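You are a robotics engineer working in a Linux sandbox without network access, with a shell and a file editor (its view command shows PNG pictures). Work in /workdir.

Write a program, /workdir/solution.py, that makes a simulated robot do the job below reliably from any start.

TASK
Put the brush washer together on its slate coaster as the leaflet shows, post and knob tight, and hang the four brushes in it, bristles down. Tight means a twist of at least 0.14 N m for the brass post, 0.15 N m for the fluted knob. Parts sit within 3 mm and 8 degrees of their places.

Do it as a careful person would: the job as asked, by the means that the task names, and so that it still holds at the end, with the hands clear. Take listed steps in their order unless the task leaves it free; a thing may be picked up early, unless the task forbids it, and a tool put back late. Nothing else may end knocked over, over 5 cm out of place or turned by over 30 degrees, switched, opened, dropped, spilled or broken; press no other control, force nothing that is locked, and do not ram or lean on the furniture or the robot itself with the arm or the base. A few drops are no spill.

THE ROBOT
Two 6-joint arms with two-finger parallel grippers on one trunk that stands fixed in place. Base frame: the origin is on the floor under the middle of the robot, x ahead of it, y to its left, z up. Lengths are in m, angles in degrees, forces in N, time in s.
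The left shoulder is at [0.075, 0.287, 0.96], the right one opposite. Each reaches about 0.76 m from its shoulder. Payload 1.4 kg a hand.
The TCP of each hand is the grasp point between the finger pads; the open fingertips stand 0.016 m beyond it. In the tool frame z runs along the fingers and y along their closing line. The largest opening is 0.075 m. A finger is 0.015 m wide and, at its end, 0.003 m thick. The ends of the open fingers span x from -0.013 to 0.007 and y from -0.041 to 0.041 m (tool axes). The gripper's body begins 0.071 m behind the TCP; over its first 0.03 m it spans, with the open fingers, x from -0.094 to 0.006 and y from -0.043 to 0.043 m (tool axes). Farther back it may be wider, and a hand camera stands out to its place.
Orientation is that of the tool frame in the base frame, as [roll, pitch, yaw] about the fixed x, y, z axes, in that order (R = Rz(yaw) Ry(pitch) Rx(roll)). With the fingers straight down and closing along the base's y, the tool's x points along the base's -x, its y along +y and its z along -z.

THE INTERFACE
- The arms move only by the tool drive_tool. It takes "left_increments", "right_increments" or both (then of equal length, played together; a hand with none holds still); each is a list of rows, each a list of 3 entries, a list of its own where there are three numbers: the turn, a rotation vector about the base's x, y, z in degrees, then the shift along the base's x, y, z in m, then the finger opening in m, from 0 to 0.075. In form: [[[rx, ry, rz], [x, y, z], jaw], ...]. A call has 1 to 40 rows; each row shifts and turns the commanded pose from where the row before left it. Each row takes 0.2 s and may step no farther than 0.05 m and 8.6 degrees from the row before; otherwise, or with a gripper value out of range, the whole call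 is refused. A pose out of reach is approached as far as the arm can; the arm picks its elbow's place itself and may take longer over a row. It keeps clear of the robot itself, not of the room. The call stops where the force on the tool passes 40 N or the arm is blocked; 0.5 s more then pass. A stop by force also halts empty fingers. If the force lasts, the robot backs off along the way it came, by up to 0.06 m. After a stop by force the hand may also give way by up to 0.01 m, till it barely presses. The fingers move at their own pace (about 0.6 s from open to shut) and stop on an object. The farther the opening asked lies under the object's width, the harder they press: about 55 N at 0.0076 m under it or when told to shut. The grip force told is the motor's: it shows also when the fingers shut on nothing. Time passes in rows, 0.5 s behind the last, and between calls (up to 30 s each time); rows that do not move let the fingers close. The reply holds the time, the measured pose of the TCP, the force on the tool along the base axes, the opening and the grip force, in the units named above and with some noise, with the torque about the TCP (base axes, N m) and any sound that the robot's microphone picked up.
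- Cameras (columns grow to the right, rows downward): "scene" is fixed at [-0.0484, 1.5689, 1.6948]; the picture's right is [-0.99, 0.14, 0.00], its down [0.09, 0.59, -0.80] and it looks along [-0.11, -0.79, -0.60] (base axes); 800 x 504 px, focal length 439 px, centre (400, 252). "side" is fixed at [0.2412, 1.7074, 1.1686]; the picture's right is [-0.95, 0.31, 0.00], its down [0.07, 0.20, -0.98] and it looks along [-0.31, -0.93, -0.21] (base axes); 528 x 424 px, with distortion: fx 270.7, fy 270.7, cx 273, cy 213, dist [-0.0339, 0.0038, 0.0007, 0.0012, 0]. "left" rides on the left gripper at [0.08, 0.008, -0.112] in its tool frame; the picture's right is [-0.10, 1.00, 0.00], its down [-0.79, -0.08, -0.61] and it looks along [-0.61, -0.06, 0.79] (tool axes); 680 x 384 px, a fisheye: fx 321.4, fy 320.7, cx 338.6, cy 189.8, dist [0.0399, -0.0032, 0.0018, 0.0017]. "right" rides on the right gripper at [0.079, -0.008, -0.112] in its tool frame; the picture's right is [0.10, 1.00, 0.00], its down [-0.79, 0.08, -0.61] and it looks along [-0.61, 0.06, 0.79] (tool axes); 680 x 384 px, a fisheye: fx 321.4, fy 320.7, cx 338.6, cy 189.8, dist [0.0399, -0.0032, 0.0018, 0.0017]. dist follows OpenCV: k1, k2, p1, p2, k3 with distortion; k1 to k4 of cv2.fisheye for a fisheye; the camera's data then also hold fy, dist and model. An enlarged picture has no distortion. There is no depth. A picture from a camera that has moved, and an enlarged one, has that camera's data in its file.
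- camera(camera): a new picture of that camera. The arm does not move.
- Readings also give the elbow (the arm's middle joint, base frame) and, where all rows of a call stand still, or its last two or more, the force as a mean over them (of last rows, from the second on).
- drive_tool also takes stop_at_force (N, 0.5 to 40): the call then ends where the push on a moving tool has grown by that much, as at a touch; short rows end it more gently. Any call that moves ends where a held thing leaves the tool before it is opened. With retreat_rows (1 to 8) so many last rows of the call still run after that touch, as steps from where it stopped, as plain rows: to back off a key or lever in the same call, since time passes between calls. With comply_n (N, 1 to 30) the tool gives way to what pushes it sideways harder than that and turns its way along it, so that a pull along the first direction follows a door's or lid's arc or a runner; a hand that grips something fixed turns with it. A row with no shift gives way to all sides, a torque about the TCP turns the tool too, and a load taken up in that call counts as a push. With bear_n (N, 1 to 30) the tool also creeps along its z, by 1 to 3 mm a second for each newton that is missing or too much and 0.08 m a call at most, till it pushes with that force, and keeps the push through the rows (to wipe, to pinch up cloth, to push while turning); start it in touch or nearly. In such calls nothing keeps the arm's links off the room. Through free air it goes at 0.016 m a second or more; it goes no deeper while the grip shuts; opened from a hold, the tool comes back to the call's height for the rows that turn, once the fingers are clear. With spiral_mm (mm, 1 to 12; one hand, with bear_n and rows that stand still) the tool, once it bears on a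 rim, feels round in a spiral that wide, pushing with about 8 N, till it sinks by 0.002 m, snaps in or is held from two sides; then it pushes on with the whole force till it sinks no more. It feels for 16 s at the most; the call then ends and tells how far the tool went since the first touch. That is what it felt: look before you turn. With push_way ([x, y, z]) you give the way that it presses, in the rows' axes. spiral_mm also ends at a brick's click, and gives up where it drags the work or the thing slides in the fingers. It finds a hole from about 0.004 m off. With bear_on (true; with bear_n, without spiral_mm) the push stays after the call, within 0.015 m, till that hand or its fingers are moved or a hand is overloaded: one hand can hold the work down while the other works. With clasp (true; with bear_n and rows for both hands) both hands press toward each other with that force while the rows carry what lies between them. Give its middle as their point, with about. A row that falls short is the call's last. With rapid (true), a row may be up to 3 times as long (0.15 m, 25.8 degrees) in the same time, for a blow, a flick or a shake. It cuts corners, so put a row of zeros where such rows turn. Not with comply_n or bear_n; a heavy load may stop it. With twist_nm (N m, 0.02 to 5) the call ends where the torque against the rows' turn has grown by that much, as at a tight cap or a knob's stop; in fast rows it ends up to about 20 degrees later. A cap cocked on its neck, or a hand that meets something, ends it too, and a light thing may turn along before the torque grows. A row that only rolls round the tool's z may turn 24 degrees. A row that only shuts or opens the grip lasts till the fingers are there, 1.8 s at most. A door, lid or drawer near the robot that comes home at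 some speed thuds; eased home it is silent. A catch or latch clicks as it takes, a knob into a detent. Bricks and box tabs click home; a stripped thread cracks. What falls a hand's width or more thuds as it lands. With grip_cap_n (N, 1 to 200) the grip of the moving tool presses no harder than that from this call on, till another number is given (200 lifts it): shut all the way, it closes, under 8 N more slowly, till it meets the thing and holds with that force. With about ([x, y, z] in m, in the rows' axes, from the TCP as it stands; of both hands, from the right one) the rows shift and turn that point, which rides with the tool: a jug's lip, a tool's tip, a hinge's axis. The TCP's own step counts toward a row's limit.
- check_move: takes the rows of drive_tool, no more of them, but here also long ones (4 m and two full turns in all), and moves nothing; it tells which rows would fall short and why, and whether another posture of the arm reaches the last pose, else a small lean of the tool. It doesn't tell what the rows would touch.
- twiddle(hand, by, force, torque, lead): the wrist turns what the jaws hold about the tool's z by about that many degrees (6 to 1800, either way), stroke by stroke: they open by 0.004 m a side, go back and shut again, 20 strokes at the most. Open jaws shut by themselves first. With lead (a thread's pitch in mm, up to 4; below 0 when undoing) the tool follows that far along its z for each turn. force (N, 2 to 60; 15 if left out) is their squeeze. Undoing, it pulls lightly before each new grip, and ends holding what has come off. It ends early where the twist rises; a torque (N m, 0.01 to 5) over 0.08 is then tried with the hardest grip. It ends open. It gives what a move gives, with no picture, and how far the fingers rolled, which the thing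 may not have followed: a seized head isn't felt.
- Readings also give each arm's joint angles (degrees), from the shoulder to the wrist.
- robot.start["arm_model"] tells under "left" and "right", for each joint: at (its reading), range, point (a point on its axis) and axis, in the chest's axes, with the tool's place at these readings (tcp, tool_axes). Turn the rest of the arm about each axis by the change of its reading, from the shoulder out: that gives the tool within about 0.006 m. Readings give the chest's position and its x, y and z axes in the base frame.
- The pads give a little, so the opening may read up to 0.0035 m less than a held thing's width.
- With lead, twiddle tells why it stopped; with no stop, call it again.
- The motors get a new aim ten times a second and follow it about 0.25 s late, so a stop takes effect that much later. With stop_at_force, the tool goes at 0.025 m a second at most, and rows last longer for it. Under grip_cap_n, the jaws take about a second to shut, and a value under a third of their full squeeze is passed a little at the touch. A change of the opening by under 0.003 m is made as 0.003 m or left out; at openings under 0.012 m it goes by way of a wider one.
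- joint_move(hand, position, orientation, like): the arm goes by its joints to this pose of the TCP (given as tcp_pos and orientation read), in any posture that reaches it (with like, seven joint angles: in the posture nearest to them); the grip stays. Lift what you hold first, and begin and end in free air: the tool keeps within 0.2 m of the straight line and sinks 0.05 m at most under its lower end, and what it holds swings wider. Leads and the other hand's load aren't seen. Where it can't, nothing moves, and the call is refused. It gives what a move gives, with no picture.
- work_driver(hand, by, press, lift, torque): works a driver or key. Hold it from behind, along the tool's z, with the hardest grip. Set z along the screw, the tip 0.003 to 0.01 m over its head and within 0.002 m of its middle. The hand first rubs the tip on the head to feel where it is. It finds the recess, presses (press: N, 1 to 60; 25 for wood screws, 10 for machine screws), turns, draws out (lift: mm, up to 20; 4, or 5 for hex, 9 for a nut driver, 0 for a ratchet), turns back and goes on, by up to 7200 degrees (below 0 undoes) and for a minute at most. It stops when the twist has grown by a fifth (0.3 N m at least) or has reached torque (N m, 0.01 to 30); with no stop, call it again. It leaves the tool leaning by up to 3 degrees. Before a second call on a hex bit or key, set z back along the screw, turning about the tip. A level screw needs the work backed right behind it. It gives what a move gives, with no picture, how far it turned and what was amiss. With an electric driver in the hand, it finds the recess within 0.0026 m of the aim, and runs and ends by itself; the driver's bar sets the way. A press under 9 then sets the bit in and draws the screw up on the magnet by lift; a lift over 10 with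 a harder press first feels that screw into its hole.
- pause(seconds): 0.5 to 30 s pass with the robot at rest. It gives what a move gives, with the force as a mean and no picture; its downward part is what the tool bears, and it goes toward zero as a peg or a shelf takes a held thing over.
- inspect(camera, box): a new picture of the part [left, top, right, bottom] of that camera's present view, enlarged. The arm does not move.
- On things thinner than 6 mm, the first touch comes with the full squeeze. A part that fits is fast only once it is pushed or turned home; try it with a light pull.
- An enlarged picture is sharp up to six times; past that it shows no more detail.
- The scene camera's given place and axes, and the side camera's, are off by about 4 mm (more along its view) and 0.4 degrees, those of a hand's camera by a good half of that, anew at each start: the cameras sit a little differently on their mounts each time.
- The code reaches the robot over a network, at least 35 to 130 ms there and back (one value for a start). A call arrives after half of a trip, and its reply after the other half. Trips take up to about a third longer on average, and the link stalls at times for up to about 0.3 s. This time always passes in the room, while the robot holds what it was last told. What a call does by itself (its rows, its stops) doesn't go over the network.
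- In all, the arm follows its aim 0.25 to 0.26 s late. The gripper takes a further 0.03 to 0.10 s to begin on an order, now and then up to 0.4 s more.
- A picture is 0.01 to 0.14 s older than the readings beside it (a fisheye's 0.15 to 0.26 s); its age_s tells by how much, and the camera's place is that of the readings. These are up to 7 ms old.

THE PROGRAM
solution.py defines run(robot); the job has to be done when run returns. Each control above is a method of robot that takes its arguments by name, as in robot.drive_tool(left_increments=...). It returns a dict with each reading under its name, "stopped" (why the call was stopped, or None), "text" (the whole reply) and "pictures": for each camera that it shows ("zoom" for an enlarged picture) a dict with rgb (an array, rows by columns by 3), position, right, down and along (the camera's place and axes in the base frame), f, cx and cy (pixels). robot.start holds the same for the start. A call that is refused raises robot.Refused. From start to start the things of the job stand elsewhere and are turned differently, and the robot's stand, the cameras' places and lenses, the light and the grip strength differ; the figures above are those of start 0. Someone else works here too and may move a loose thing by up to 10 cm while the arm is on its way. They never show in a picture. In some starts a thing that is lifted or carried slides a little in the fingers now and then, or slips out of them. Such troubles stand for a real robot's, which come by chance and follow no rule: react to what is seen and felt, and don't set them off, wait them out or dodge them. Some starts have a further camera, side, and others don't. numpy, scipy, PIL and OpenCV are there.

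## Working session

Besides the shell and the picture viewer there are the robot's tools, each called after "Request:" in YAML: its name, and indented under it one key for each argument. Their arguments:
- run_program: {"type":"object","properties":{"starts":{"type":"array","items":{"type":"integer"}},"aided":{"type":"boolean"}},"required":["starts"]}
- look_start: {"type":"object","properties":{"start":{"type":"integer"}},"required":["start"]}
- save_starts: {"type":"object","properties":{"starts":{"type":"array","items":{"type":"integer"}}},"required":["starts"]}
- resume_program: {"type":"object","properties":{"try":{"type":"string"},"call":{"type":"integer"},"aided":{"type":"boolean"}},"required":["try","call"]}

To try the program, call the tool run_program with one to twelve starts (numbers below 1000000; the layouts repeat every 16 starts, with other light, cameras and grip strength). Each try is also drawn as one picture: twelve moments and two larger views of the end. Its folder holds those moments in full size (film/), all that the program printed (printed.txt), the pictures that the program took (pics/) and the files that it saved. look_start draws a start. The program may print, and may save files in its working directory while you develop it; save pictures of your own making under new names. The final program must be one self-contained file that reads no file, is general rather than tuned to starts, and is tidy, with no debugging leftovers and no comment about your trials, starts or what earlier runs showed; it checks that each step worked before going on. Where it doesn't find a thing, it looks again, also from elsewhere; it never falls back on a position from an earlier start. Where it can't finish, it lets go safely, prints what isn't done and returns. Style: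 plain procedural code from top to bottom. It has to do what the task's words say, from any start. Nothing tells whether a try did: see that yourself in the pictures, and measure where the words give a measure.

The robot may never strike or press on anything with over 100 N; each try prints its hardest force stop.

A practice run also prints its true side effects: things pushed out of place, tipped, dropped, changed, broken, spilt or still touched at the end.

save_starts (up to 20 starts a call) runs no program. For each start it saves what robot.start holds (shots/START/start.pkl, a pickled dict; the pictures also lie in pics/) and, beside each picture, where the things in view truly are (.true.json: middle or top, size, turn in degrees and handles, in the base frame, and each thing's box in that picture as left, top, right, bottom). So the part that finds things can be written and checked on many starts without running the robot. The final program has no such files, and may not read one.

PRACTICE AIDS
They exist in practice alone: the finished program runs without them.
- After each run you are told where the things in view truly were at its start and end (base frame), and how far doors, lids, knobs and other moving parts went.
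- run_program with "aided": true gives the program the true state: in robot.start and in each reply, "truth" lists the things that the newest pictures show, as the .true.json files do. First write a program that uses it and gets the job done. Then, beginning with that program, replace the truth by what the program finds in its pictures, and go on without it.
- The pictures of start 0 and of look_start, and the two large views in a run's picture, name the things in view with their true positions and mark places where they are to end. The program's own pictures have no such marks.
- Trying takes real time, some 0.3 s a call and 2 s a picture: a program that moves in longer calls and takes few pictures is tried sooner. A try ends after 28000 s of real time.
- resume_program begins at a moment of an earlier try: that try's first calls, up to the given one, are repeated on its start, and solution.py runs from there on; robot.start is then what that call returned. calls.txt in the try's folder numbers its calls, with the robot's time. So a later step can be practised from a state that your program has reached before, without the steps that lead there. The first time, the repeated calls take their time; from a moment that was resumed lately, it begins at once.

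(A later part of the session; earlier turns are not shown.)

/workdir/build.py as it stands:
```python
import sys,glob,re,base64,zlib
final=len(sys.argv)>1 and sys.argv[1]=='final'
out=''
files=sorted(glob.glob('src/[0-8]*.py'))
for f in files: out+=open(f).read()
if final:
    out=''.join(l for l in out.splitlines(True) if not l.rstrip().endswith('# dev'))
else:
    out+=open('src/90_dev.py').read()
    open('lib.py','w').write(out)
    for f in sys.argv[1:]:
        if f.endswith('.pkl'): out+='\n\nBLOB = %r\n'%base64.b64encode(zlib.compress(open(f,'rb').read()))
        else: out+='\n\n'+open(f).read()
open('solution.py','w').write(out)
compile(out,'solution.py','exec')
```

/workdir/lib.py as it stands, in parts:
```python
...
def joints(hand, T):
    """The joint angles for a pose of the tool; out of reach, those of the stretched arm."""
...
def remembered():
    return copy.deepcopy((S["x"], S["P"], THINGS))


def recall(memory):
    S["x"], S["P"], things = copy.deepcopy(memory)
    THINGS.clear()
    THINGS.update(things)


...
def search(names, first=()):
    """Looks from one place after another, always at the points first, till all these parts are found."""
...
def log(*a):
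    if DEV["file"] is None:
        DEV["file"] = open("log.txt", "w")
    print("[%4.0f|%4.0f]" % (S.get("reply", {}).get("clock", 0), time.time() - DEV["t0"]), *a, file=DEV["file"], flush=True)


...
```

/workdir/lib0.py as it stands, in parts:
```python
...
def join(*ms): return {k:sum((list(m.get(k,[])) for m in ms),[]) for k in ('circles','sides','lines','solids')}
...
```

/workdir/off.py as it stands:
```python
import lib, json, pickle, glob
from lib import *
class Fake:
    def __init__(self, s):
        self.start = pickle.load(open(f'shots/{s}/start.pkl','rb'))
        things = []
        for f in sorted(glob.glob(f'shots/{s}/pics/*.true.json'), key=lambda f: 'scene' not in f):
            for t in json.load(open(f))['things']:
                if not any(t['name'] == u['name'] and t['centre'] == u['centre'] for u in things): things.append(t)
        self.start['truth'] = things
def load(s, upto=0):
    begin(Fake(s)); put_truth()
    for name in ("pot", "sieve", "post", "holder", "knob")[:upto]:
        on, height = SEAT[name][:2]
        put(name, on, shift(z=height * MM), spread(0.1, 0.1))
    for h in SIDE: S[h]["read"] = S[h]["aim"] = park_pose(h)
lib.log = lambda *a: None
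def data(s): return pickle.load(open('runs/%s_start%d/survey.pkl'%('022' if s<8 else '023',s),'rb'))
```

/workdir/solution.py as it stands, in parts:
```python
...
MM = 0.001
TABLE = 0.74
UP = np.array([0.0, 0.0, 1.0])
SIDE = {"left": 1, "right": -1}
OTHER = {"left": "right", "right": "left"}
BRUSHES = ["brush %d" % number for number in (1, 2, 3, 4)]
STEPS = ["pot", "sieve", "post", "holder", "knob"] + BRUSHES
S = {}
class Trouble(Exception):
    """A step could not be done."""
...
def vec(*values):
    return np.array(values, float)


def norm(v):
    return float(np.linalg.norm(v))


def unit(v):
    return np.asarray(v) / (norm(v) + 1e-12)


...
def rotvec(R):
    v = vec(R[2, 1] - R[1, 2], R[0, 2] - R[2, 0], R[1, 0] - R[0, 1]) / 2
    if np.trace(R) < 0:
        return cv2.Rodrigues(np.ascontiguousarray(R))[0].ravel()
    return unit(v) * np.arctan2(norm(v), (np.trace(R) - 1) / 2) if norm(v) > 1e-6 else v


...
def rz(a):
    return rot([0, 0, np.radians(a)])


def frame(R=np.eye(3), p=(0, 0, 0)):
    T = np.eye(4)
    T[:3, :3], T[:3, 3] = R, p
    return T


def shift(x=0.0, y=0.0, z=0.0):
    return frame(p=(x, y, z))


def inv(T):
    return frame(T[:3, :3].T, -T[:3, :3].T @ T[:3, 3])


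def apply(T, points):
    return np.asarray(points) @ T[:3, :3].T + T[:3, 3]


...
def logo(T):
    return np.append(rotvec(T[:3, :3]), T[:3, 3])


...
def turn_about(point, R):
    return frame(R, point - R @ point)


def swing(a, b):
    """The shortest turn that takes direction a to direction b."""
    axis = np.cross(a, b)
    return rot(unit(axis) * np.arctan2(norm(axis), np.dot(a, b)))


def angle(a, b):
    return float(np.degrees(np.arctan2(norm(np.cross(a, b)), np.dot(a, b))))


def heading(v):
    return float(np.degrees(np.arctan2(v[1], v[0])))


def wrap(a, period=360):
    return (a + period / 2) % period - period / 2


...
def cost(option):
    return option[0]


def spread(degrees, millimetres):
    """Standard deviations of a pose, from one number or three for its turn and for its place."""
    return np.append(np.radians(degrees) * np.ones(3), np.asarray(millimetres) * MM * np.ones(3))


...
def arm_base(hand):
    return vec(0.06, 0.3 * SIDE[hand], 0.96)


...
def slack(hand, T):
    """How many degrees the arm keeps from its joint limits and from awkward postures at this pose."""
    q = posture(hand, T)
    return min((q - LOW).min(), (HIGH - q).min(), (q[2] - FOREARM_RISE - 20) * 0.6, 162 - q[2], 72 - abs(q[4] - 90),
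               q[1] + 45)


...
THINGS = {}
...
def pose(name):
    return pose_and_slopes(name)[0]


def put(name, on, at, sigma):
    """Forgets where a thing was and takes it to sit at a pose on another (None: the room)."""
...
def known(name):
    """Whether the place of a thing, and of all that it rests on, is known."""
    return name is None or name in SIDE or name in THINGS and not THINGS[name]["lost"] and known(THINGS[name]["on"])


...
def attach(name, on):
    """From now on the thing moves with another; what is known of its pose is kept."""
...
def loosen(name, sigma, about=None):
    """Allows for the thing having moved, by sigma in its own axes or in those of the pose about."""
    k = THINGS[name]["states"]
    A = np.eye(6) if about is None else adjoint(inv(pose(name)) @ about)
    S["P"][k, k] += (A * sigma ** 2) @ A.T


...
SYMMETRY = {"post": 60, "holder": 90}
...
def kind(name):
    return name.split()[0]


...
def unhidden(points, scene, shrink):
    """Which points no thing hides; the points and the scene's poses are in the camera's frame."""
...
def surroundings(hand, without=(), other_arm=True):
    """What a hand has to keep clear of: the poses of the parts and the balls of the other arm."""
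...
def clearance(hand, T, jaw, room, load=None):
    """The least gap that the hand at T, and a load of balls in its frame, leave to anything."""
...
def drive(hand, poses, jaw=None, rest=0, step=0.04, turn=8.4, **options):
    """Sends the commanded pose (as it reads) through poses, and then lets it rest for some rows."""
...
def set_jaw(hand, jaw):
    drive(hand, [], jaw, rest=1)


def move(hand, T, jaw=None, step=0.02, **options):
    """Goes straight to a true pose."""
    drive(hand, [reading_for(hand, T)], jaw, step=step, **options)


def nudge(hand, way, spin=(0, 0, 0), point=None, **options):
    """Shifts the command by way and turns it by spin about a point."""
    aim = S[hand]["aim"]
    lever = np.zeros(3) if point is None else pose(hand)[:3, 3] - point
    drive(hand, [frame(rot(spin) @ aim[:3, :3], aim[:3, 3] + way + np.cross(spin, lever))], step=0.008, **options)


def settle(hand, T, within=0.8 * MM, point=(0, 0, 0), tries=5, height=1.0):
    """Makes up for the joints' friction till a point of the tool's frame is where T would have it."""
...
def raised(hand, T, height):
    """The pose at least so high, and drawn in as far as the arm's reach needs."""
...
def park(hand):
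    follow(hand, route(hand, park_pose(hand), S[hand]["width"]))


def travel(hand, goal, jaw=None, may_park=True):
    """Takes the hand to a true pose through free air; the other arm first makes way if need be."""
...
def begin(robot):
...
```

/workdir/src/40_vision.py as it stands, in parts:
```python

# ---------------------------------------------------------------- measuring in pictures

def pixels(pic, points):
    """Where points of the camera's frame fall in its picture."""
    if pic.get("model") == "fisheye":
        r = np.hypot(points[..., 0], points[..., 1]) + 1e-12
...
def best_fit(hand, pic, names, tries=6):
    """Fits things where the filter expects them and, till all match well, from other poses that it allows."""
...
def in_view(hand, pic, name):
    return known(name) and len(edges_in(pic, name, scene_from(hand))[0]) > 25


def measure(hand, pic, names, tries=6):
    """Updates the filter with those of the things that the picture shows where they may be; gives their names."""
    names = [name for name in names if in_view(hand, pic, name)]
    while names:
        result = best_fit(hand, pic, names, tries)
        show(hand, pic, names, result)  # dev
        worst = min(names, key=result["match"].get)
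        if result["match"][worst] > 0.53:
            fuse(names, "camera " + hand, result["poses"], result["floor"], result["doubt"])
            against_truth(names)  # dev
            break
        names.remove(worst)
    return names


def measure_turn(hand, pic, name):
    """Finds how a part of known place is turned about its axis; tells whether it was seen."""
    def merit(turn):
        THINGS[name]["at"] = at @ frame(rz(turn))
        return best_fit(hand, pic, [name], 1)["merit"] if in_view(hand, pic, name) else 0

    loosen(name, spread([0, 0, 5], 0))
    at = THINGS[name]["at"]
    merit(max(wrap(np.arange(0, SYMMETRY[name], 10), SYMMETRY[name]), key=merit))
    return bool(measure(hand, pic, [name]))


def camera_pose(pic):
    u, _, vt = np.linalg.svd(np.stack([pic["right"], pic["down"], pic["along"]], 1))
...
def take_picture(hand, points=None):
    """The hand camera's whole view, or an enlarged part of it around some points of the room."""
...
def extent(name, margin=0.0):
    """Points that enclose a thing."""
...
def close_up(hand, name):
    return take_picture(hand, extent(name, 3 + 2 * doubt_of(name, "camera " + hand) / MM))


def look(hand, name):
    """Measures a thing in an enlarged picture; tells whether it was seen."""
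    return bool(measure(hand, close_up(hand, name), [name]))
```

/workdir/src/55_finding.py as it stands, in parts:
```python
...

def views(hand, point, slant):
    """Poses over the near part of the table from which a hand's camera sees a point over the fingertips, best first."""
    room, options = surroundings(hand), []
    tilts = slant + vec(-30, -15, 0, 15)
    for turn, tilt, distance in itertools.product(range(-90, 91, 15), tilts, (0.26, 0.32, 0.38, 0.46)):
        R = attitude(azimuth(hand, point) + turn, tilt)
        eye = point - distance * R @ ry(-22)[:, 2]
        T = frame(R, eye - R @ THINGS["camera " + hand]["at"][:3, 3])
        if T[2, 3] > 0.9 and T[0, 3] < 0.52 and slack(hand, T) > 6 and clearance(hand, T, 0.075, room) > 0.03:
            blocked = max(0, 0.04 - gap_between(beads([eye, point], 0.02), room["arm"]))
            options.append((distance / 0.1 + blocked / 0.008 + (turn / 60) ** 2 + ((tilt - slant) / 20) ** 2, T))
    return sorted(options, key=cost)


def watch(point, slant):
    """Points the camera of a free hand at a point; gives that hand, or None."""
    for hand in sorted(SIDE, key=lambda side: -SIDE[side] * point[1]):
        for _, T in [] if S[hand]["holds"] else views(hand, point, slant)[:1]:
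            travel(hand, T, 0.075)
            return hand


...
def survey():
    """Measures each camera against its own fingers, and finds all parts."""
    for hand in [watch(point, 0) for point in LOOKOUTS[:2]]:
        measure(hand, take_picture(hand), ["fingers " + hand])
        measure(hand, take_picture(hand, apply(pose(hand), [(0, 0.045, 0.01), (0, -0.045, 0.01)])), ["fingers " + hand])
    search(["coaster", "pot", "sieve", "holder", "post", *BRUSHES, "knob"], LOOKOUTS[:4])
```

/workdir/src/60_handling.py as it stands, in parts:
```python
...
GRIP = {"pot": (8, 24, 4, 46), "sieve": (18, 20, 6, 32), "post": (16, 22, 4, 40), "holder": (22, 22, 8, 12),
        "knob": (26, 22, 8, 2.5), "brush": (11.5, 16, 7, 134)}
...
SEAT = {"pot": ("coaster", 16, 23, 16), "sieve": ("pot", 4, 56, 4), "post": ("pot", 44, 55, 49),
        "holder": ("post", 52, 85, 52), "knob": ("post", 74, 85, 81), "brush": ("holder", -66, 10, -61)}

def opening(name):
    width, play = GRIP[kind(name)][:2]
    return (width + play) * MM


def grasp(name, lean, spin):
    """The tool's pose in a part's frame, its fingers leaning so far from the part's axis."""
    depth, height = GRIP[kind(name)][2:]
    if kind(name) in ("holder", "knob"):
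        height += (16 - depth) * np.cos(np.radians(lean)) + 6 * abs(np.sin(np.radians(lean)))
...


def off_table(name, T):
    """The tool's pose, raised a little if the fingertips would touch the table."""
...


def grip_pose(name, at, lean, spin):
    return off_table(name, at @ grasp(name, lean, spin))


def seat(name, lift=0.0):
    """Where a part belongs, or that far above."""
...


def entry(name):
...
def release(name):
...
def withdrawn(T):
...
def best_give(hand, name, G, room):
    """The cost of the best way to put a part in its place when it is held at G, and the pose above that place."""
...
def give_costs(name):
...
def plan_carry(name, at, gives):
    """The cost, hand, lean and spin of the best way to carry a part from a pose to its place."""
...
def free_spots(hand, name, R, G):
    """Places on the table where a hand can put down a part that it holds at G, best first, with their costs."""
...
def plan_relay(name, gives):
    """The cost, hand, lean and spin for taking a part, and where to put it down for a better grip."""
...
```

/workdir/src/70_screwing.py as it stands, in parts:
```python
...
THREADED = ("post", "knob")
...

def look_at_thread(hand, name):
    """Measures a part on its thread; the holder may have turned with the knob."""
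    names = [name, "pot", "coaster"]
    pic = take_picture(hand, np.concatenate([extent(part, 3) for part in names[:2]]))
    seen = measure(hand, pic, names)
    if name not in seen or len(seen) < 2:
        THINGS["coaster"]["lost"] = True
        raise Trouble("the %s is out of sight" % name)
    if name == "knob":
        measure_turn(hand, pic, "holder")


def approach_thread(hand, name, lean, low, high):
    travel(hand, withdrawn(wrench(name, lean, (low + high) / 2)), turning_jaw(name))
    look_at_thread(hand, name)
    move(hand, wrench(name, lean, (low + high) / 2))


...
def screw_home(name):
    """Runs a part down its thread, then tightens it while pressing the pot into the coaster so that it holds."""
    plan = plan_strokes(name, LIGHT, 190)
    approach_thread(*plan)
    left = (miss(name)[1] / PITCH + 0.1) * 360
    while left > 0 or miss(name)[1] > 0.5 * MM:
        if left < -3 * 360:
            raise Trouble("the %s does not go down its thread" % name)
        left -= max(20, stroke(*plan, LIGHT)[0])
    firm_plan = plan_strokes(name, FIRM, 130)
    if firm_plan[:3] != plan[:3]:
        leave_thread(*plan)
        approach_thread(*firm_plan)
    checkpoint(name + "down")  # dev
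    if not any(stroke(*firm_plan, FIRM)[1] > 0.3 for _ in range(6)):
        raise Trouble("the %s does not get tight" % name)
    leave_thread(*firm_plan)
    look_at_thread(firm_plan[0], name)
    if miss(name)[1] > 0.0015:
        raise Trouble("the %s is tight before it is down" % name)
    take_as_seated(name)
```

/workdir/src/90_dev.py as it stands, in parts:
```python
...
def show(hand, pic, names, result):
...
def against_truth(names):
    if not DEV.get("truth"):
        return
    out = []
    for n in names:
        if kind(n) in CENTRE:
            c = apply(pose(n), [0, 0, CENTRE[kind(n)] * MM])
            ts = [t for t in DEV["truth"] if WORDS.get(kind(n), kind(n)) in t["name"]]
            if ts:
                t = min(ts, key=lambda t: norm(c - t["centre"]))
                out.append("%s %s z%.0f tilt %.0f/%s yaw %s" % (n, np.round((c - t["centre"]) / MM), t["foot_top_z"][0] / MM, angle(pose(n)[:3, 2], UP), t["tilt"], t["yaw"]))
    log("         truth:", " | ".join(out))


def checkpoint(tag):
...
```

Request:
run_program:
  starts: [12,5]
  aided: true

```text
start 12: the program ran to its end; ended at 88 s after 149 calls; force stops 0; side effects: none; picture: runs/025_start12/film.png
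truly, at the start (base frame, m): slate coaster middle [0.455, -0.025, 0.751], turned 94.0 degrees; steel rinsing pot middle [0.358, 0.245, 0.768], turned -5.0 degrees; sieve plate middle [0.5, 0.206, 0.76], turned -160.0 degrees; brush holder middle [0.572, 0.521, 0.751], turned -167.0 degrees; wash brush middle [0.451, -0.188, 0.76], turned -83.0 degrees; wash brush middle [0.456, -0.232, 0.76], turned -83.0 degrees; wash brush middle [0.461, -0.275, 0.76], turned -83.0 degrees; wash brush middle [0.467, -0.319, 0.76], turned -83.0 degrees; brass post middle [0.42, 0.421, 0.788], turned -115.0 degrees; fluted knob middle [0.558, 0.062, 0.749], turned -175.0 degrees; brush rest middle [0.459, -0.253, 0.751], turned 7.0 degrees; post block middle [0.42, 0.421, 0.752], turned -115.0 degrees
truly, at the end (base frame, m): slate coaster middle [0.455, -0.025, 0.751], turned 94.0 degrees; steel rinsing pot middle [0.358, 0.245, 0.768], turned -5.0 degrees; sieve plate middle [0.5, 0.206, 0.76], turned -160.0 degrees; brush holder middle [0.572, 0.521, 0.751], turned -167.0 degrees; wash brush middle [0.451, -0.188, 0.76], turned -83.0 degrees; wash brush middle [0.456, -0.232, 0.76], turned -83.0 degrees; wash brush middle [0.461, -0.275, 0.76], turned -83.0 degrees; wash brush middle [0.467, -0.319, 0.76], turned -83.0 degrees; brass post middle [0.42, 0.421, 0.788], turned -115.0 degrees; fluted knob middle [0.558, 0.062, 0.749], turned -175.0 degrees; brush rest middle [0.459, -0.253, 0.751], turned 7.0 degrees; leaflet middle [0.735, 0.236, 0.873], turned -82.0 degrees

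start 5: the program ran to its end; ended at 86 s after 149 calls; force stops 0; side effects: none; picture: runs/025_start5/film.png
truly, at the start (base frame, m): slate coaster middle [0.384, 0.067, 0.751], turned -92.0 degrees; steel rinsing pot middle [0.309, 0.235, 0.768], turned 4.0 degrees; sieve plate middle [0.512, 0.232, 0.76], turned -8.0 degrees; brush holder middle [0.455, 0.458, 0.751], turned -123.0 degrees; wash brush middle [0.378, -0.152, 0.76], turned -122.0 degrees; wash brush middle [0.355, -0.189, 0.76], turned -122.0 degrees; wash brush middle [0.332, -0.227, 0.76], turned -122.0 degrees; wash brush middle [0.309, -0.264, 0.76], turned -122.0 degrees; brass post middle [0.51, 0.36, 0.788], turned -90.0 degrees; fluted knob middle [0.52, -0.063, 0.749], turned -55.0 degrees; brush rest middle [0.343, -0.208, 0.751], turned -32.0 degrees; post block middle [0.51, 0.36, 0.752], turned -90.0 degrees
truly, at the end (base frame, m): slate coaster middle [0.384, 0.067, 0.751], turned -92.0 degrees; steel rinsing pot middle [0.309, 0.235, 0.768], turned 4.0 degrees; sieve plate middle [0.512, 0.232, 0.76], turned -8.0 degrees; brush holder middle [0.455, 0.458, 0.751], turned -123.0 degrees; wash brush middle [0.378, -0.152, 0.76], turned -122.0 degrees; wash brush middle [0.355, -0.189, 0.76], turned -122.0 degrees; wash brush middle [0.332, -0.227, 0.76], turned -122.0 degrees; wash brush middle [0.309, -0.264, 0.76], turned -122.0 degrees; brass post middle [0.51, 0.36, 0.788], turned -90.0 degrees; fluted knob middle [0.52, -0.063, 0.749], turned -55.0 degrees; brush rest middle [0.343, -0.208, 0.751], turned -32.0 degrees; post block middle [0.51, 0.36, 0.752], turned -90.0 degrees; leaflet middle [0.766, 0.253, 0.873], turned -86.0 degrees
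```

```bash
cd /workdir && cat > t5.py <<'E'
from off import *
import matplotlib; matplotlib.use('Agg')
E
python3 -c "import matplotlib" 2>&1; cat > t5.py <<'E'
from off import *
for s in (12,5):
    out=pickle.load(open('runs/025_start%d/hyst.pkl'%s,'rb'))
    C=out[-1][4]
    print('start',s,'q',out[0][2])
    for j in range(6):
        rows=[o for o in out if o[0]==j]
        cmd=np.array([o[1] for o in rows]); rd=np.array([o[2] for o in rows]); tr=np.array([joints('left',C@o[3]) for o in rows])
        print(j,'cmd-read',cmd[:,j]-rd[:,j])
        e=(tr-rd); e-=e.mean(0)
        print('  true-read',e[:,j],'others',np.round(e.std(0),2))
E
python3 t5.py
```

```text
Traceback (most recent call last):
  File "<string>", line 1, in <module>
    import matplotlib
ModuleNotFoundError: No module named 'matplotlib'
start 12 q [40.98 50.35 63.48 45.73 89.62  2.4 ]
0 cmd-read [ 0.25 -0.02 -0.11 -0.1  -0.04 -0.03 -0.03  0.07  0.3   0.33  0.3   0.26]
  true-read [-0.05  0.09  0.14  0.18  0.16  0.14  0.19 -0.13 -0.16 -0.19 -0.18 -0.19] others [0.16 0.01 0.03 0.01 0.03 0.04]
1 cmd-read [ 0.28 -0.13 -0.5  -0.84 -0.64 -0.61 -0.22  0.13  0.29  0.56  0.39  0.47]
  true-read [-0.04 -0.01  0.01  0.03 -0.04  0.01  0.14  0.04  0.01 -0.02 -0.   -0.13] others [0.05 0.06 0.05 0.08 0.03 0.01]
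2 cmd-read [-0.1  -0.21  0.32  0.26  0.2  -0.06  0.05  0.14 -0.   -0.19 -0.2  -0.11]
  true-read [-0.03  0.06  0.09 -0.   -0.01  0.02  0.17 -0.09 -0.1  -0.07 -0.01 -0.04] others [0.04 0.02 0.07 0.13 0.03 0.01]
3 cmd-read [ 0.52 -0.31 -0.22 -0.28 -0.5  -0.55 -0.16  0.05  0.33 -0.02  0.12 -0.11]
  true-read [ 0.02  0.08  0.11  0.29  0.34  0.11  0.09 -0.03  0.04 -0.42 -0.33 -0.3 ] others [0.06 0.02 0.04 0.23 0.03 0.03]
4 cmd-read [ 0.47 -0.11  0.07 -0.35 -0.11 -0.13 -0.08  0.45  0.37  0.    0.39  0.28]
  true-read [-0.16  0.22  0.58  0.05  0.03  0.08  0.16 -0.04 -0.14 -0.6  -0.15 -0.05] others [0.08 0.04 0.06 0.11 0.27 0.12]
5 cmd-read [ 0.2  -0.17 -0.21 -0.07 -0.19 -0.1  -0.37  0.33  0.45  0.27  0.09  0.05]
  true-read [-0.13  0.11  0.05  0.07  0.01  0.02  0.01 -0.05 -0.01 -0.02 -0.04 -0.02] others [0.11 0.04 0.05 0.05 0.08 0.06]
start 5 q [ 37.3   24.7  106.78  26.52  87.62   2.26]
0 cmd-read [ 0.09 -0.   -0.04  0.03  0.03  0.03  0.01  0.13  0.21  0.19  0.2   0.1 ]
  true-read [-0.15  0.1   0.13  0.14  0.05  0.17  0.16 -0.08 -0.1  -0.11 -0.13 -0.17] others [0.13 0.02 0.03 0.02 0.03 0.06]
1 cmd-read [ 0.08 -0.27 -0.41 -0.54 -0.71 -0.6  -0.7  -0.07  0.32  0.53  0.42  0.32]
  true-read [-0.05 -0.02 -0.02  0.01  0.03  0.03  0.02  0.   -0.    0.01  0.01 -0.01] others [0.05 0.02 0.02 0.03 0.02 0.01]
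2 cmd-read [-0.14 -0.13 -0.17  0.2  -0.12 -0.04 -0.28  0.17  0.56  0.59  0.24  0.14]
  true-read [ 0.02 -0.02 -0.03  0.05  0.03  0.04 -0.02 -0.03 -0.02 -0.03  0.01 -0.  ] others [0.06 0.01 0.03 0.03 0.04 0.01]
3 cmd-read [-0.11 -0.51 -0.26 -0.42 -0.68 -0.39 -0.69  0.01  0.08  0.21  0.11 -0.03]
  true-read [-0.09  0.1   0.12  0.04  0.06  0.03  0.04  0.04  0.04 -0.12  0.03 -0.31] others [0.06 0.02 0.02 0.11 0.03 0.02]
4 cmd-read [ 0.36 -0.39 -0.42 -0.39 -0.42 -0.33 -0.29  0.21  0.1   0.02  0.27  0.04]
  true-read [-0.17  0.01 -0.01  0.03  0.05  0.01  0.09 -0.    0.03 -0.04  0.01 -0.03] others [0.06 0.01 0.01 0.04 0.06 0.02]
5 cmd-read [ 0.01 -0.33 -0.21 -0.36 -0.37 -0.08 -0.15  0.11  0.48  0.3   0.14  0.4 ]
  true-read [-0.02  0.02 -0.01 -0.01 -0.05  0.02  0.05  0.01 -0.   -0.   -0.02  0.  ] others [0.05 0.01 0.02 0.03 0.04 0.03]
```

```bash
cd /workdir && python3 - <<'E'
import re,glob,collections
ent={"pot":7,"sieve":52,"post":11,"holder":33,"knob":11}
st=collections.defaultdict(list)
for f in sorted(glob.glob('runs/020_start*/log.txt')):
    name=None;rows=[]
    for l in open(f):
        m=re.search(r'plan (\w+)',l)
        if m: name=m[1]; prev=None
        m=re.search(r'step (\S+) \[\s*(\S+)\s+(\S+)\s+(\S+?)\s*\]',l)
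        if m and name in ent:
            lift,x,y,z=map(float,m.groups())
            if lift==ent[name]-3: st[name].append((f[14:16].strip('/'),round((prev[0]**2+prev[1]**2)**.5,1),round((x*x+y*y)**.5,1),round(z-ent[name],1)))
            prev=(x,y,z)
for n,v in st.items(): print(n,' '.join('%s:%s>%s,%s'%a for a in v))
E
```

```text
pot 0:0.3>1.2,-5.0 1:2.1>1.0,-2.5 10:0.4>0.5,-1.6 12:1.3>0.8,-1.8 13:1.3>1.6,-3.0 13:2.5>0.7,-3.0 14:0.5>1.7,-2.3 2:1.2>0.2,-2.6 3:0.4>1.1,-3.1 6:0.5>1.5,0.2 7:1.3>1.7,-0.0 9:2.0>1.5,-2.5
sieve 1:1.1>3.6,-0.5 1:0.5>0.3,-2.6 10:0.4>0.1,-2.3 12:1.8>2.0,-2.1 12:1.0>2.4,1.5 12:1.3>0.7,1.0 13:1.1>2.2,-2.0 2:0.8>0.5,-2.5 3:1.4>1.9,-1.4 6:1.0>1.6,-2.3 9:0.7>1.9,-1.9
post 1:1.0>1.5,-0.7 10:0.7>0.6,-4.3 12:0.6>1.0,-0.1 12:0.8>1.3,2.6 12:0.1>0.2,1.1 13:0.7>1.8,-3.5 2:0.8>0.5,-2.0 3:2.3>1.2,-2.3 6:0.6>0.6,-2.6 9:1.1>0.5,-2.5
holder 1:1.3>0.5,-0.9 13:2.1>0.7,3.0 2:0.7>2.5,2.0 3:0.5>1.6,-1.1 6:0.9>1.1,-3.4 9:0.4>0.3,-2.7
knob 13:0.3>0.2,-2.2 2:1.0>1.3,-1.2 3:0.7>0.6,-1.3 6:0.2>0.5,-2.9
```

```bash
cd /workdir && cat > src/62_placing.py <<'E'


# ---------------------------------------------------------------- taking and putting down

def in_hand(hand, name):
    """Takes a part to be gripped, and so to lie midway between the pads."""
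    THINGS[name]["resting"] = pose(name)[:3, :3]
    attach(name, hand)
    at = THINGS[name]["at"]
    point = apply(at, inv(at)[2, 3] * UP)
    at = shift(y=-point[1]) @ turn_about(point, swing(at[:3, 2], at[:3, 2] * [1, 0, 1])) @ at
    put(name, hand, at @ frame(rz(wrap(heading(at[1]) - 30, 60) * (name == "post"))), np.zeros(6))
    loosen(name, spread([0.5, 1.5, 0.5], [1.2, 0.3, 1.2]), pose(hand))
    S[hand]["holds"] = name


def gripping(hand, name):
    return -5 < S[hand]["width"] / MM - GRIP[kind(name)][0] < 3


def check_hold(hand, name):
    """Measures how a part sits in the fingers, where it may have slid."""
    for slide in (1, 3):
        loosen(name, slide * SLIDE, pose(hand))
        if gripping(hand, name) and look(hand, name):
            return
    raise Trouble("the %s is not in the hand as it should be" % name)


def confirm(hand, name):
    """Makes sure that a part is still where it was."""
    loosen(name, spread([0, 0, 1], [0.5, 0.5, 0]), frame(p=pose(name)[:3, 3]))
    if not look(hand, name):
        THINGS[name]["lost"] = True
        raise Trouble("the %s is not where it was" % name)


def pick(hand, name, lean, spin):
    travel(hand, grip_pose(name, pose(name), lean, spin) @ shift(z=-0.06), opening(name))
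    confirm(hand, name)
    T = grip_pose(name, pose(name), lean, spin)
    if slack(hand, T) < 0 or clearance(hand, T, opening(name), surroundings(hand, [name])) < -0.003:
        raise Trouble("the %s can't be taken as planned" % name)
    move(hand, T @ shift(z=-0.014))
    confirm(hand, name)
    settle(hand, grip_pose(name, pose(name), lean, spin), 1.2 * MM)
    set_jaw(hand, 0)
    log("gripped", name, S[hand]["width"], logo(inv(grip_pose(name, pose(name), lean, spin)) @ pose(hand)) * ([57.3] * 3 + [1000] * 3))  # dev
    if not gripping(hand, name):
        set_jaw(hand, opening(name))
        THINGS[name]["lost"] = True
        raise Trouble("the fingers missed the " + name)
    in_hand(hand, name)
    move(hand, shift(z=0.04) @ pose(hand), step=0.012)
    check_hold(hand, name)


def let_go(hand, name):
    set_jaw(hand, (GRIP[kind(name)][0] + 10) * MM)
    S[hand]["holds"] = None
    attach(name, None)
    move(hand, withdrawn(pose(hand)))


def set_down(hand, name, at):
    """Puts a held part on the table."""
    def over(height):
        return shift(z=height) @ off_table(name, at @ inv(pose(name)) @ pose(hand))

    travel(hand, over(0.035))
    loosen(name, SLIDE, pose(hand))
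    look(hand, name)
    move(hand, over(0.01))
    for height in (0.003, -0.001, -0.003):
        nudge(hand, (over(height) - pose(hand))[:3, 3], rotvec(over(0)[:3, :3] @ pose(hand)[:3, :3].T))
    drive(hand, [], (GRIP[kind(name)][0] + 4) * MM, rest=6)
    let_go(hand, name)
    put(name, None, on_table(name, at[:3, :3], *apply(pose(name), GRIP[kind(name)][3] * MM * UP)[:2]), spread(2.5, 3))
    confirm(hand, name)


def put_aside(hand, name):
    """Puts a held part on a free spot of the table, resting as it did before."""
    spots = free_spots(hand, name, THINGS[name]["resting"], inv(pose(name)) @ pose(hand))
    if not spots:
        raise Trouble("no room to put the %s down" % name)
    set_down(hand, name, spots[0][1])


def fetch(name):
    """Takes a part in a grip that will do for putting it in its place, by way of the table if need be."""
    for _ in range(3):
        gives = give_costs(name)
        direct = plan_carry(name, pose(name), gives)
        relay = plan_relay(name, gives) if cost(direct) > 4 else direct
        log("plan", name, direct, relay[:4])  # dev
        if cost(min(direct, relay, key=cost)) == np.inf:
            break
        if cost(direct) <= cost(relay):
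            return pick(direct[1], name, *direct[2:])
        pick(relay[1], name, *relay[2:4])
        set_down(relay[1], name, relay[4])
    THINGS[name]["lost"] = True
    raise Trouble("no way to carry the " + name)


# ---------------------------------------------------------------- putting parts together

def miss(name):
    """How far a part is from its place: sideways (a brush at its collar), upward and in degrees."""
    off = inv(seat(name)) @ pose(name)
    collar = np.clip(0.071 - off[2, 3], 0, 0.071) * (kind(name) == "brush")
    return norm(apply(off, collar * UP)[:2]), off[2, 3], angle(off[:3, 2], UP)


def look_at_joint(eye, name):
    """Measures a part together with what it goes on; tells whether the part was seen."""
    below = LANDMARKS[kind(name)]
    if THINGS[name]["on"] in SIDE:
        loosen(name, 0.1 * SLIDE, pose(THINGS[name]["on"]))
    pic = take_picture(eye, np.concatenate([extent(part, 3) for part in (name, below[below[0] == "post"])]))
    seen = measure(eye, pic, [name] + below)
    if "holder" in [name] + below and "holder" not in seen and THINGS["holder"]["on"] == "post" and seen:
        seen += ["holder"] * measure_turn(eye, pic, "holder")
    if not set(seen) & set(below):
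        THINGS["coaster"]["lost"] = True
        raise Trouble("the coaster is not where it was")
    return name in seen


def look_at_held(eye, name):
    if not look_at_joint(eye, name):
        raise Trouble("the %s is not to be seen in the hand" % name)


def side_views(eye, name):
    """Two poses, well apart, from which a free hand sees the tip of a held brush and its ring."""
    ring, room, options = seat(name, entry(name))[:3, 3], surroundings(eye), []
    room["arm"] = np.concatenate([room["arm"], room["arm"] - [0, 0, 0.09, 0]])
    points = np.array([ring + rz(a) @ vec(0.007, 0, z) for a in range(0, 360, 45) for z in (0, 0.002, 0.04)])
    for awkward, T in views(eye, ring, 45, room):
        view = inv(T @ THINGS["camera " + eye]["at"])
        scene = {other: view @ pose(other) for other in STEPS + ["fingers " + OTHER[eye]] if other != name}
        options.append((awkward + 8 * (1 - unhidden(apply(view, points), scene, 0.3).mean()), T,
                        unit((ring - inv(view)[:3, 3]) * [1, 1, 0])))
    if not options:
        raise Trouble("the other hand has no view of the ring")
    best = min(options, key=cost)
    other = min(options, key=lambda option: cost(option) + 8 * (option[2] @ best[2]) ** 2)
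    log("views %.1f %.1f apart %.0f" % (best[0], other[0], angle(best[2], other[2])), best[1][:3, 3], other[1][:3, 3])  # dev
    return other[1], best[1]


def step_to(hand, name, lift):
    """Moves a held part upright over its place, to so far above it."""
    now, goal = pose(name), seat(name, lift)
    spin = rotvec(swing(now[:3, 2], goal[:3, 2]))
    nudge(hand, (goal - now)[:3, 3], spin * (norm(spin) > np.radians(0.5)), now[:3, 3])
    off = inv(seat(name)) @ pose(name)  # dev
    log("   step", "%.1f" % (lift / MM), off[:3, 3] / MM, "%.1f" % miss(name)[2], "lag", (S[hand]["aim"] - S[hand]["read"])[:3, 3] / MM, S["reply"][hand + "_ft_force"])  # dev


def line_up(hand, eye, name):
    """Brings a held part to just over where it enters."""
    within = (1.5 if kind(name) in ("brush", "pot") else 0.9) * MM
    for lifts in ((0.012, 0.008), (0.005, 0.003), (0.002,), (0.002,), (0.002,), ()):
        look_at_held(eye, name)
        if len(lifts) < 2 and miss(name)[0] < within:
            return
        for lift in lifts:
            step_to(hand, name, entry(name) + lift)


def lower_to(hand, eye, name, lift):
    """Lets a held part down, pressing only lightly; tells whether it got there."""
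    for _ in range(3):
        step_to(hand, name, lift)
        if miss(name)[1] < lift + 0.0015:
            break
    loosen("pot" if name != "pot" else "coaster", spread(0, [0.3, 0.3, 0]))
    look_at_held(eye, name)
    log("   lowered", "%.1f" % (lift / MM), np.array(miss(name)) * [1000, 1000, 1])  # dev
    return miss(name)[1] < lift + (0.005 if lift > release(name) + 0.005 and lift < entry(name) - 0.008 else 0.0028)


def insert(hand, eye, name):
    """Lines a part up and lets it down into its place, anew as long as it meets an edge; tells whether it went in."""
    first, last = entry(name) - 0.0045, release(name) - 0.001
    for _ in range(6):
        line_up(hand, eye, name)
        hover = S[hand]["aim"]
        lifts = np.linspace(first, last, 1 + int(np.ceil((first - last - 0.001) / 0.025)))
        if all(lower_to(hand, eye, name, lift) and miss(name)[0] < 0.004 for lift in lifts):
            return True
        drive(hand, [shift(z=0.012) @ hover], step=0.012)
    return False


def take_as_seated(name, lift=0.0):
    on = SEAT[kind(name)][0]
    turn = heading((inv(pose(on)) @ pose(name))[:3, 0])
    play = {"pot": 0.8, "sieve": 0.4, "holder": 0.4, "brush": 1.0}.get(kind(name), 0.1)
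    put(name, on, inv(pose(on)) @ seat(name, lift) @ frame(rz(turn)),
        spread([0.2, 0.2, 2 * (name in SYMMETRY)], [play, play, 0.2 + lift / MM / 4]))


def check_seat(eye, name):
    """Tells whether a part that was let go sits in its place; if not, it counts as loose or as lost."""
    before, lift = pose(name), release(name) * (name in THREADED)
    take_as_seated(name, lift)
    loosen(name, spread([1.5, 1.5, 0], [1, 1, 1.5]), seat(name, 0.071 * (kind(name) == "brush")))
    THINGS[name]["lost"] = False
    seen = look_at_joint(eye, name)
    sideways, upward, tilt = miss(name)
    log("placed", name, seen, np.array(miss(name)) * [1000, 1000, 1])  # dev
    if seen and sideways < 0.003 and upward < lift + 0.0025 and tilt < 7:
        take_as_seated(name, lift)
        return True
    put(name, None, pose(name) if seen else before, spread(3, 3))
    THINGS[name]["lost"] = not seen
    return False


def put_in(hand, name):
    """Puts a held part in its place, or on its thread."""
    awkward, over = best_give(hand, name, inv(pose(name)) @ pose(hand), surroundings(hand, [name], other_arm=False))
    if awkward == np.inf:
        put_aside(hand, name)
        raise Trouble("the %s could not be put in with that grip" % name)
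    travel(hand, over)
    check_hold(hand, name)
    eye = OTHER[hand] if kind(name) == "brush" else hand
    for T in side_views(eye, name) if eye != hand else []:
        travel(eye, T, 0.075, may_park=False)
        look_at_held(eye, name)
        step_to(hand, name, entry(name) + 0.015)
    if not insert(hand, eye, name):
        put_aside(hand, name)
        raise Trouble("the %s does not go in" % name)
    let_go(hand, name)
    if not check_seat(eye, name):
        raise Trouble("the %s does not sit in its place" % name)


def choose_ring(name):
    """Gives a brush the free ring that would be hardest to get at once the others are taken."""
    taken = [THINGS[other]["ring"] for other in BRUSHES if THINGS[other]["on"] == "holder"]
    hand = min(SIDE, key=lambda side: norm(pose(name)[:3, 3] - arm_base(side)))
    room, places, hardness = surroundings(hand, [name], other_arm=False), {}, {}
    for ring in set(range(4)) - set(taken):
        THINGS[name]["ring"] = ring
        places[ring] = seat(name)
    for ring in places:
        THINGS[name]["ring"] = ring
        things = {**room["things"], **{"brush in %d" % other: at for other, at in places.items() if other != ring}}
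        hardness[ring] = sum(min(9, cost(best_give(hand, name, grasp(name, lean, 0), dict(room, things=things))))
                             for lean in (65, 85))
    THINGS[name]["ring"] = max(hardness, key=hardness.get)
    log("rings", hardness)  # dev
E
cat > src/80_main.py <<'E'


# ---------------------------------------------------------------- the job

def back_away(hand):
    """After a mishap: draws a hand clear, and notes if its part has slipped out."""
    name = S[hand]["holds"]
    drive(hand, [], rest=3)
    if name and gripping(hand, name):
        sideways, upward, _ = miss(name)
        move(hand, shift(z=0.02 + max(0, entry(name) - upward) * (sideways < 0.05)) @ pose(hand))
        return
    if name:
        S[hand]["holds"] = None
        attach(name, None)
        THINGS[name]["lost"] = True
    if pose(hand)[2, 3] < 0.95:
        move(hand, raised(hand, withdrawn(pose(hand)), 0.88))


def find_again(name):
    """Looks for a lost part in its place if it was lost near there, and then on the table."""
    last = pose(name)[:3, 3] * [1, 1, 0] + TABLE * UP
    if name != "coaster" and norm((last - pose("coaster")[:3, 3])[:2]) < 0.06:
        eye = watch(seat(name)[:3, 3], 30)
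        if eye and check_seat(eye, name):
            return
    search([name], [last] * (not known(name)))


def install(name):
    """Sees one part into its place, taking up the work again from where a mishap left it."""
    for attempt in range(8):
        try:
            for hand in SIDE if attempt else []:
                back_away(hand)
            for part in ("coaster", name):
                if THINGS[part]["lost"]:
                    find_again(part)
            if THINGS[name]["on"] is None:
                if name in BRUSHES:
                    choose_ring(name)
                fetch(name)
            if THINGS[name]["on"] in SIDE:
                put_in(THINGS[name]["on"], name)
            checkpoint(name.replace(" ", ""))  # dev
            if name in THREADED:
                screw_home(name)
                checkpoint(name + "tight")  # dev
            return
        except Trouble as trouble:
            print("%s: %s" % (name, trouble))
            log("TROUBLE", name, trouble)  # dev
            checkpoint("trouble%d" % S["reply"]["clock"])  # dev
    raise Trouble("gave up on the " + name)


def stand_clear(hand):
    """Puts down what the hand may still hold, and takes it out of the way."""
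    for step in (lambda: S[hand]["holds"] and put_aside(hand, S[hand]["holds"]), lambda: park(hand)):
        try:
            step()
        except Trouble as trouble:
            print("While clearing the %s hand: %s" % (hand, trouble))


def run(robot):
    begin(robot)
    left = list(STEPS)
    try:
        survey()
        checkpoint("survey")  # dev
        while left:
            install(left[0])
            left.pop(0)
        print("The brush washer is together and the four brushes hang in it.")
    except Trouble as trouble:
        print("Stopped, as I %s. Not done: %s." % (trouble, ", ".join(left)))
    for hand in SIDE:
        stand_clear(hand)
E
python3 - <<'E'
p='/workdir/src/60_handling.py'; s=open(p).read()
s=s.replace('''

def opening(name):''','''# What is measured together with it.
LANDMARKS = {"pot": ["coaster"], "sieve": ["pot", "coaster"], "post": ["pot", "coaster"], "holder": ["post", "pot"],
             "knob": ["pot", "coaster"], "brush": ["holder", "pot"]}


def opening(name):''',1)
open(p,'w').write(s)
p='/workdir/src/55_finding.py'; s=open(p).read()
s=s.replace("def views(hand, point, slant):","def views(hand, point, slant, room):").replace('''    room, options = surroundings(hand), []
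    tilts = slant + vec(-30, -15, 0, 15)
''','''    options, tilts = [], slant + vec(-30, -15, 0, 15)
''').replace("views(hand, point, slant)[:1]","views(hand, point, slant, surroundings(hand))[:1]")
open(p,'w').write(s)
p='/workdir/src/40_vision.py'; s=open(p).read()
s=s.replace('''    names = [name for name in names if in_view(hand, pic, name)]
    while names:
        result = best_fit(hand, pic, names, tries)
        show(hand, pic, names, result)  # dev
        worst = min(names, key=result["match"].get)
        if result["match"][worst] > 0.53:
''','''    names = [name for name in names if in_view(hand, pic, name)]
    held = [name for name in names if THINGS[name]["on"] in SIDE and name in STEPS]
    while names:
        result = best_fit(hand, pic, names, tries)
        show(hand, pic, names, result)  # dev
        worst = min(names, key=result["match"].get)
        if held and (result["match"][held[0]] < 0.68 or result["surprise"] > 45):
            loosen(held[0], 2 * SLIDE, pose(THINGS[held.pop()]["on"]))
        elif result["match"][worst] > 0.53:
''').replace('''            break
        names.remove(worst)
''','''            break
        else:
            names.remove(worst)
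''').replace('''# ---------------------------------------------------------------- measuring in pictures
''','''# ---------------------------------------------------------------- measuring in pictures

SLIDE = spread([0.15, 3, 0.15], [2, 0, 2])

''')
open(p,'w').write(s)
p='/workdir/src/70_screwing.py'; s=open(p).read()
a=s.index("def look_at_thread"); b=s.index("def approach_thread")
s=s[:a]+'''def look_at_thread(hand, name):
    if not look_at_joint(hand, name):
        raise Trouble("the %s is not to be seen on its thread" % name)


'''+s[b:]
s=s.replace('''    take_as_seated(name)
''','''    take_as_seated(name)
    if name == "knob":
        measure_turn(firm_plan[0], close_up(firm_plan[0], "holder"), "holder")
''')
open(p,'w').write(s)
p='/workdir/src/90_dev.py'; s=open(p).read()
s=s.replace('''    log("         truth:", " | ".join(out))''','''    if out: log("         truth:", " | ".join(out))''')
open(p,'w').write(s)
E
python3 build.py; python3 -m pyflakes solution.py 2>&1 | head
```

```text
python3.13: No module named pyflakes
```

```bash
cd /workdir && python3 - <<'E'
p='/workdir/src/40_vision.py'; s=open(p).read()
s=s.replace('''    loosen(name, spread([0, 0, 5], 0))
    at = THINGS[name]["at"]
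''','''    before, at = remembered(), THINGS[name]["at"]
    loosen(name, spread([0, 0, 5], 0))
''').replace('''    return bool(measure(hand, pic, [name]))


def camera_pose''','''    if measure(hand, pic, [name]):
        return True
    recall(before)
    return False


def camera_pose''')
s=s.replace('''            loosen(held[0], 2 * SLIDE, pose(THINGS[held.pop()]["on"]))
''','''            loosen(held[0], 2 * SLIDE, pose(THINGS[held[0]]["on"]))
            held = []
''')
open(p,'w').write(s)
p='/workdir/src/62_placing.py'; s=open(p).read()
s=s.replace('''        raise Trouble("the coaster is not where it was")
    return name in seen
''','''        raise Trouble("the coaster is not where it was")
    return name in seen and ("holder" in seen or name not in BRUSHES)
''').replace('''"the %s is not to be seen in the hand"''','''"the %s is not to be seen over its place"''')
s=s.replace('''    before, lift = pose(name), release(name) * (name in THREADED)
''','''    before, top = pose(name), release(name) * (name in THREADED)
    lift = float(np.clip(miss(name)[1], 0, top))
''').replace("upward < lift + 0.0025","upward < top + 0.0028")
open(p,'w').write(s)
p='/workdir/src/70_screwing.py'; s=open(p).read()
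s=s.replace('''    if not look_at_joint(hand, name):
''','''    if not look_at_joint(hand, name):
        THINGS[name]["lost"] = True
''')
open(p,'w').write(s)
E
python3 build.py; cat > sm <<'E'
#!/bin/bash
# sm RUNNUMBER : short summary of a batch
for d in $(ls -d runs/$1_start* | sort -V); do echo "== ${d#runs/} $(tail -1 $d/log.txt | cut -c1-11) $(grep -c ' case' $d/log.txt) cases"; grep -h TROUBLE $d/log.txt | cut -c1-${2:-150}; grep -Ev '^[a-z]+( [1-4])?: ' $d/printed.txt | tail -4 | cut -c1-200; done
E
chmod +x sm
```

```text
(no output)
```

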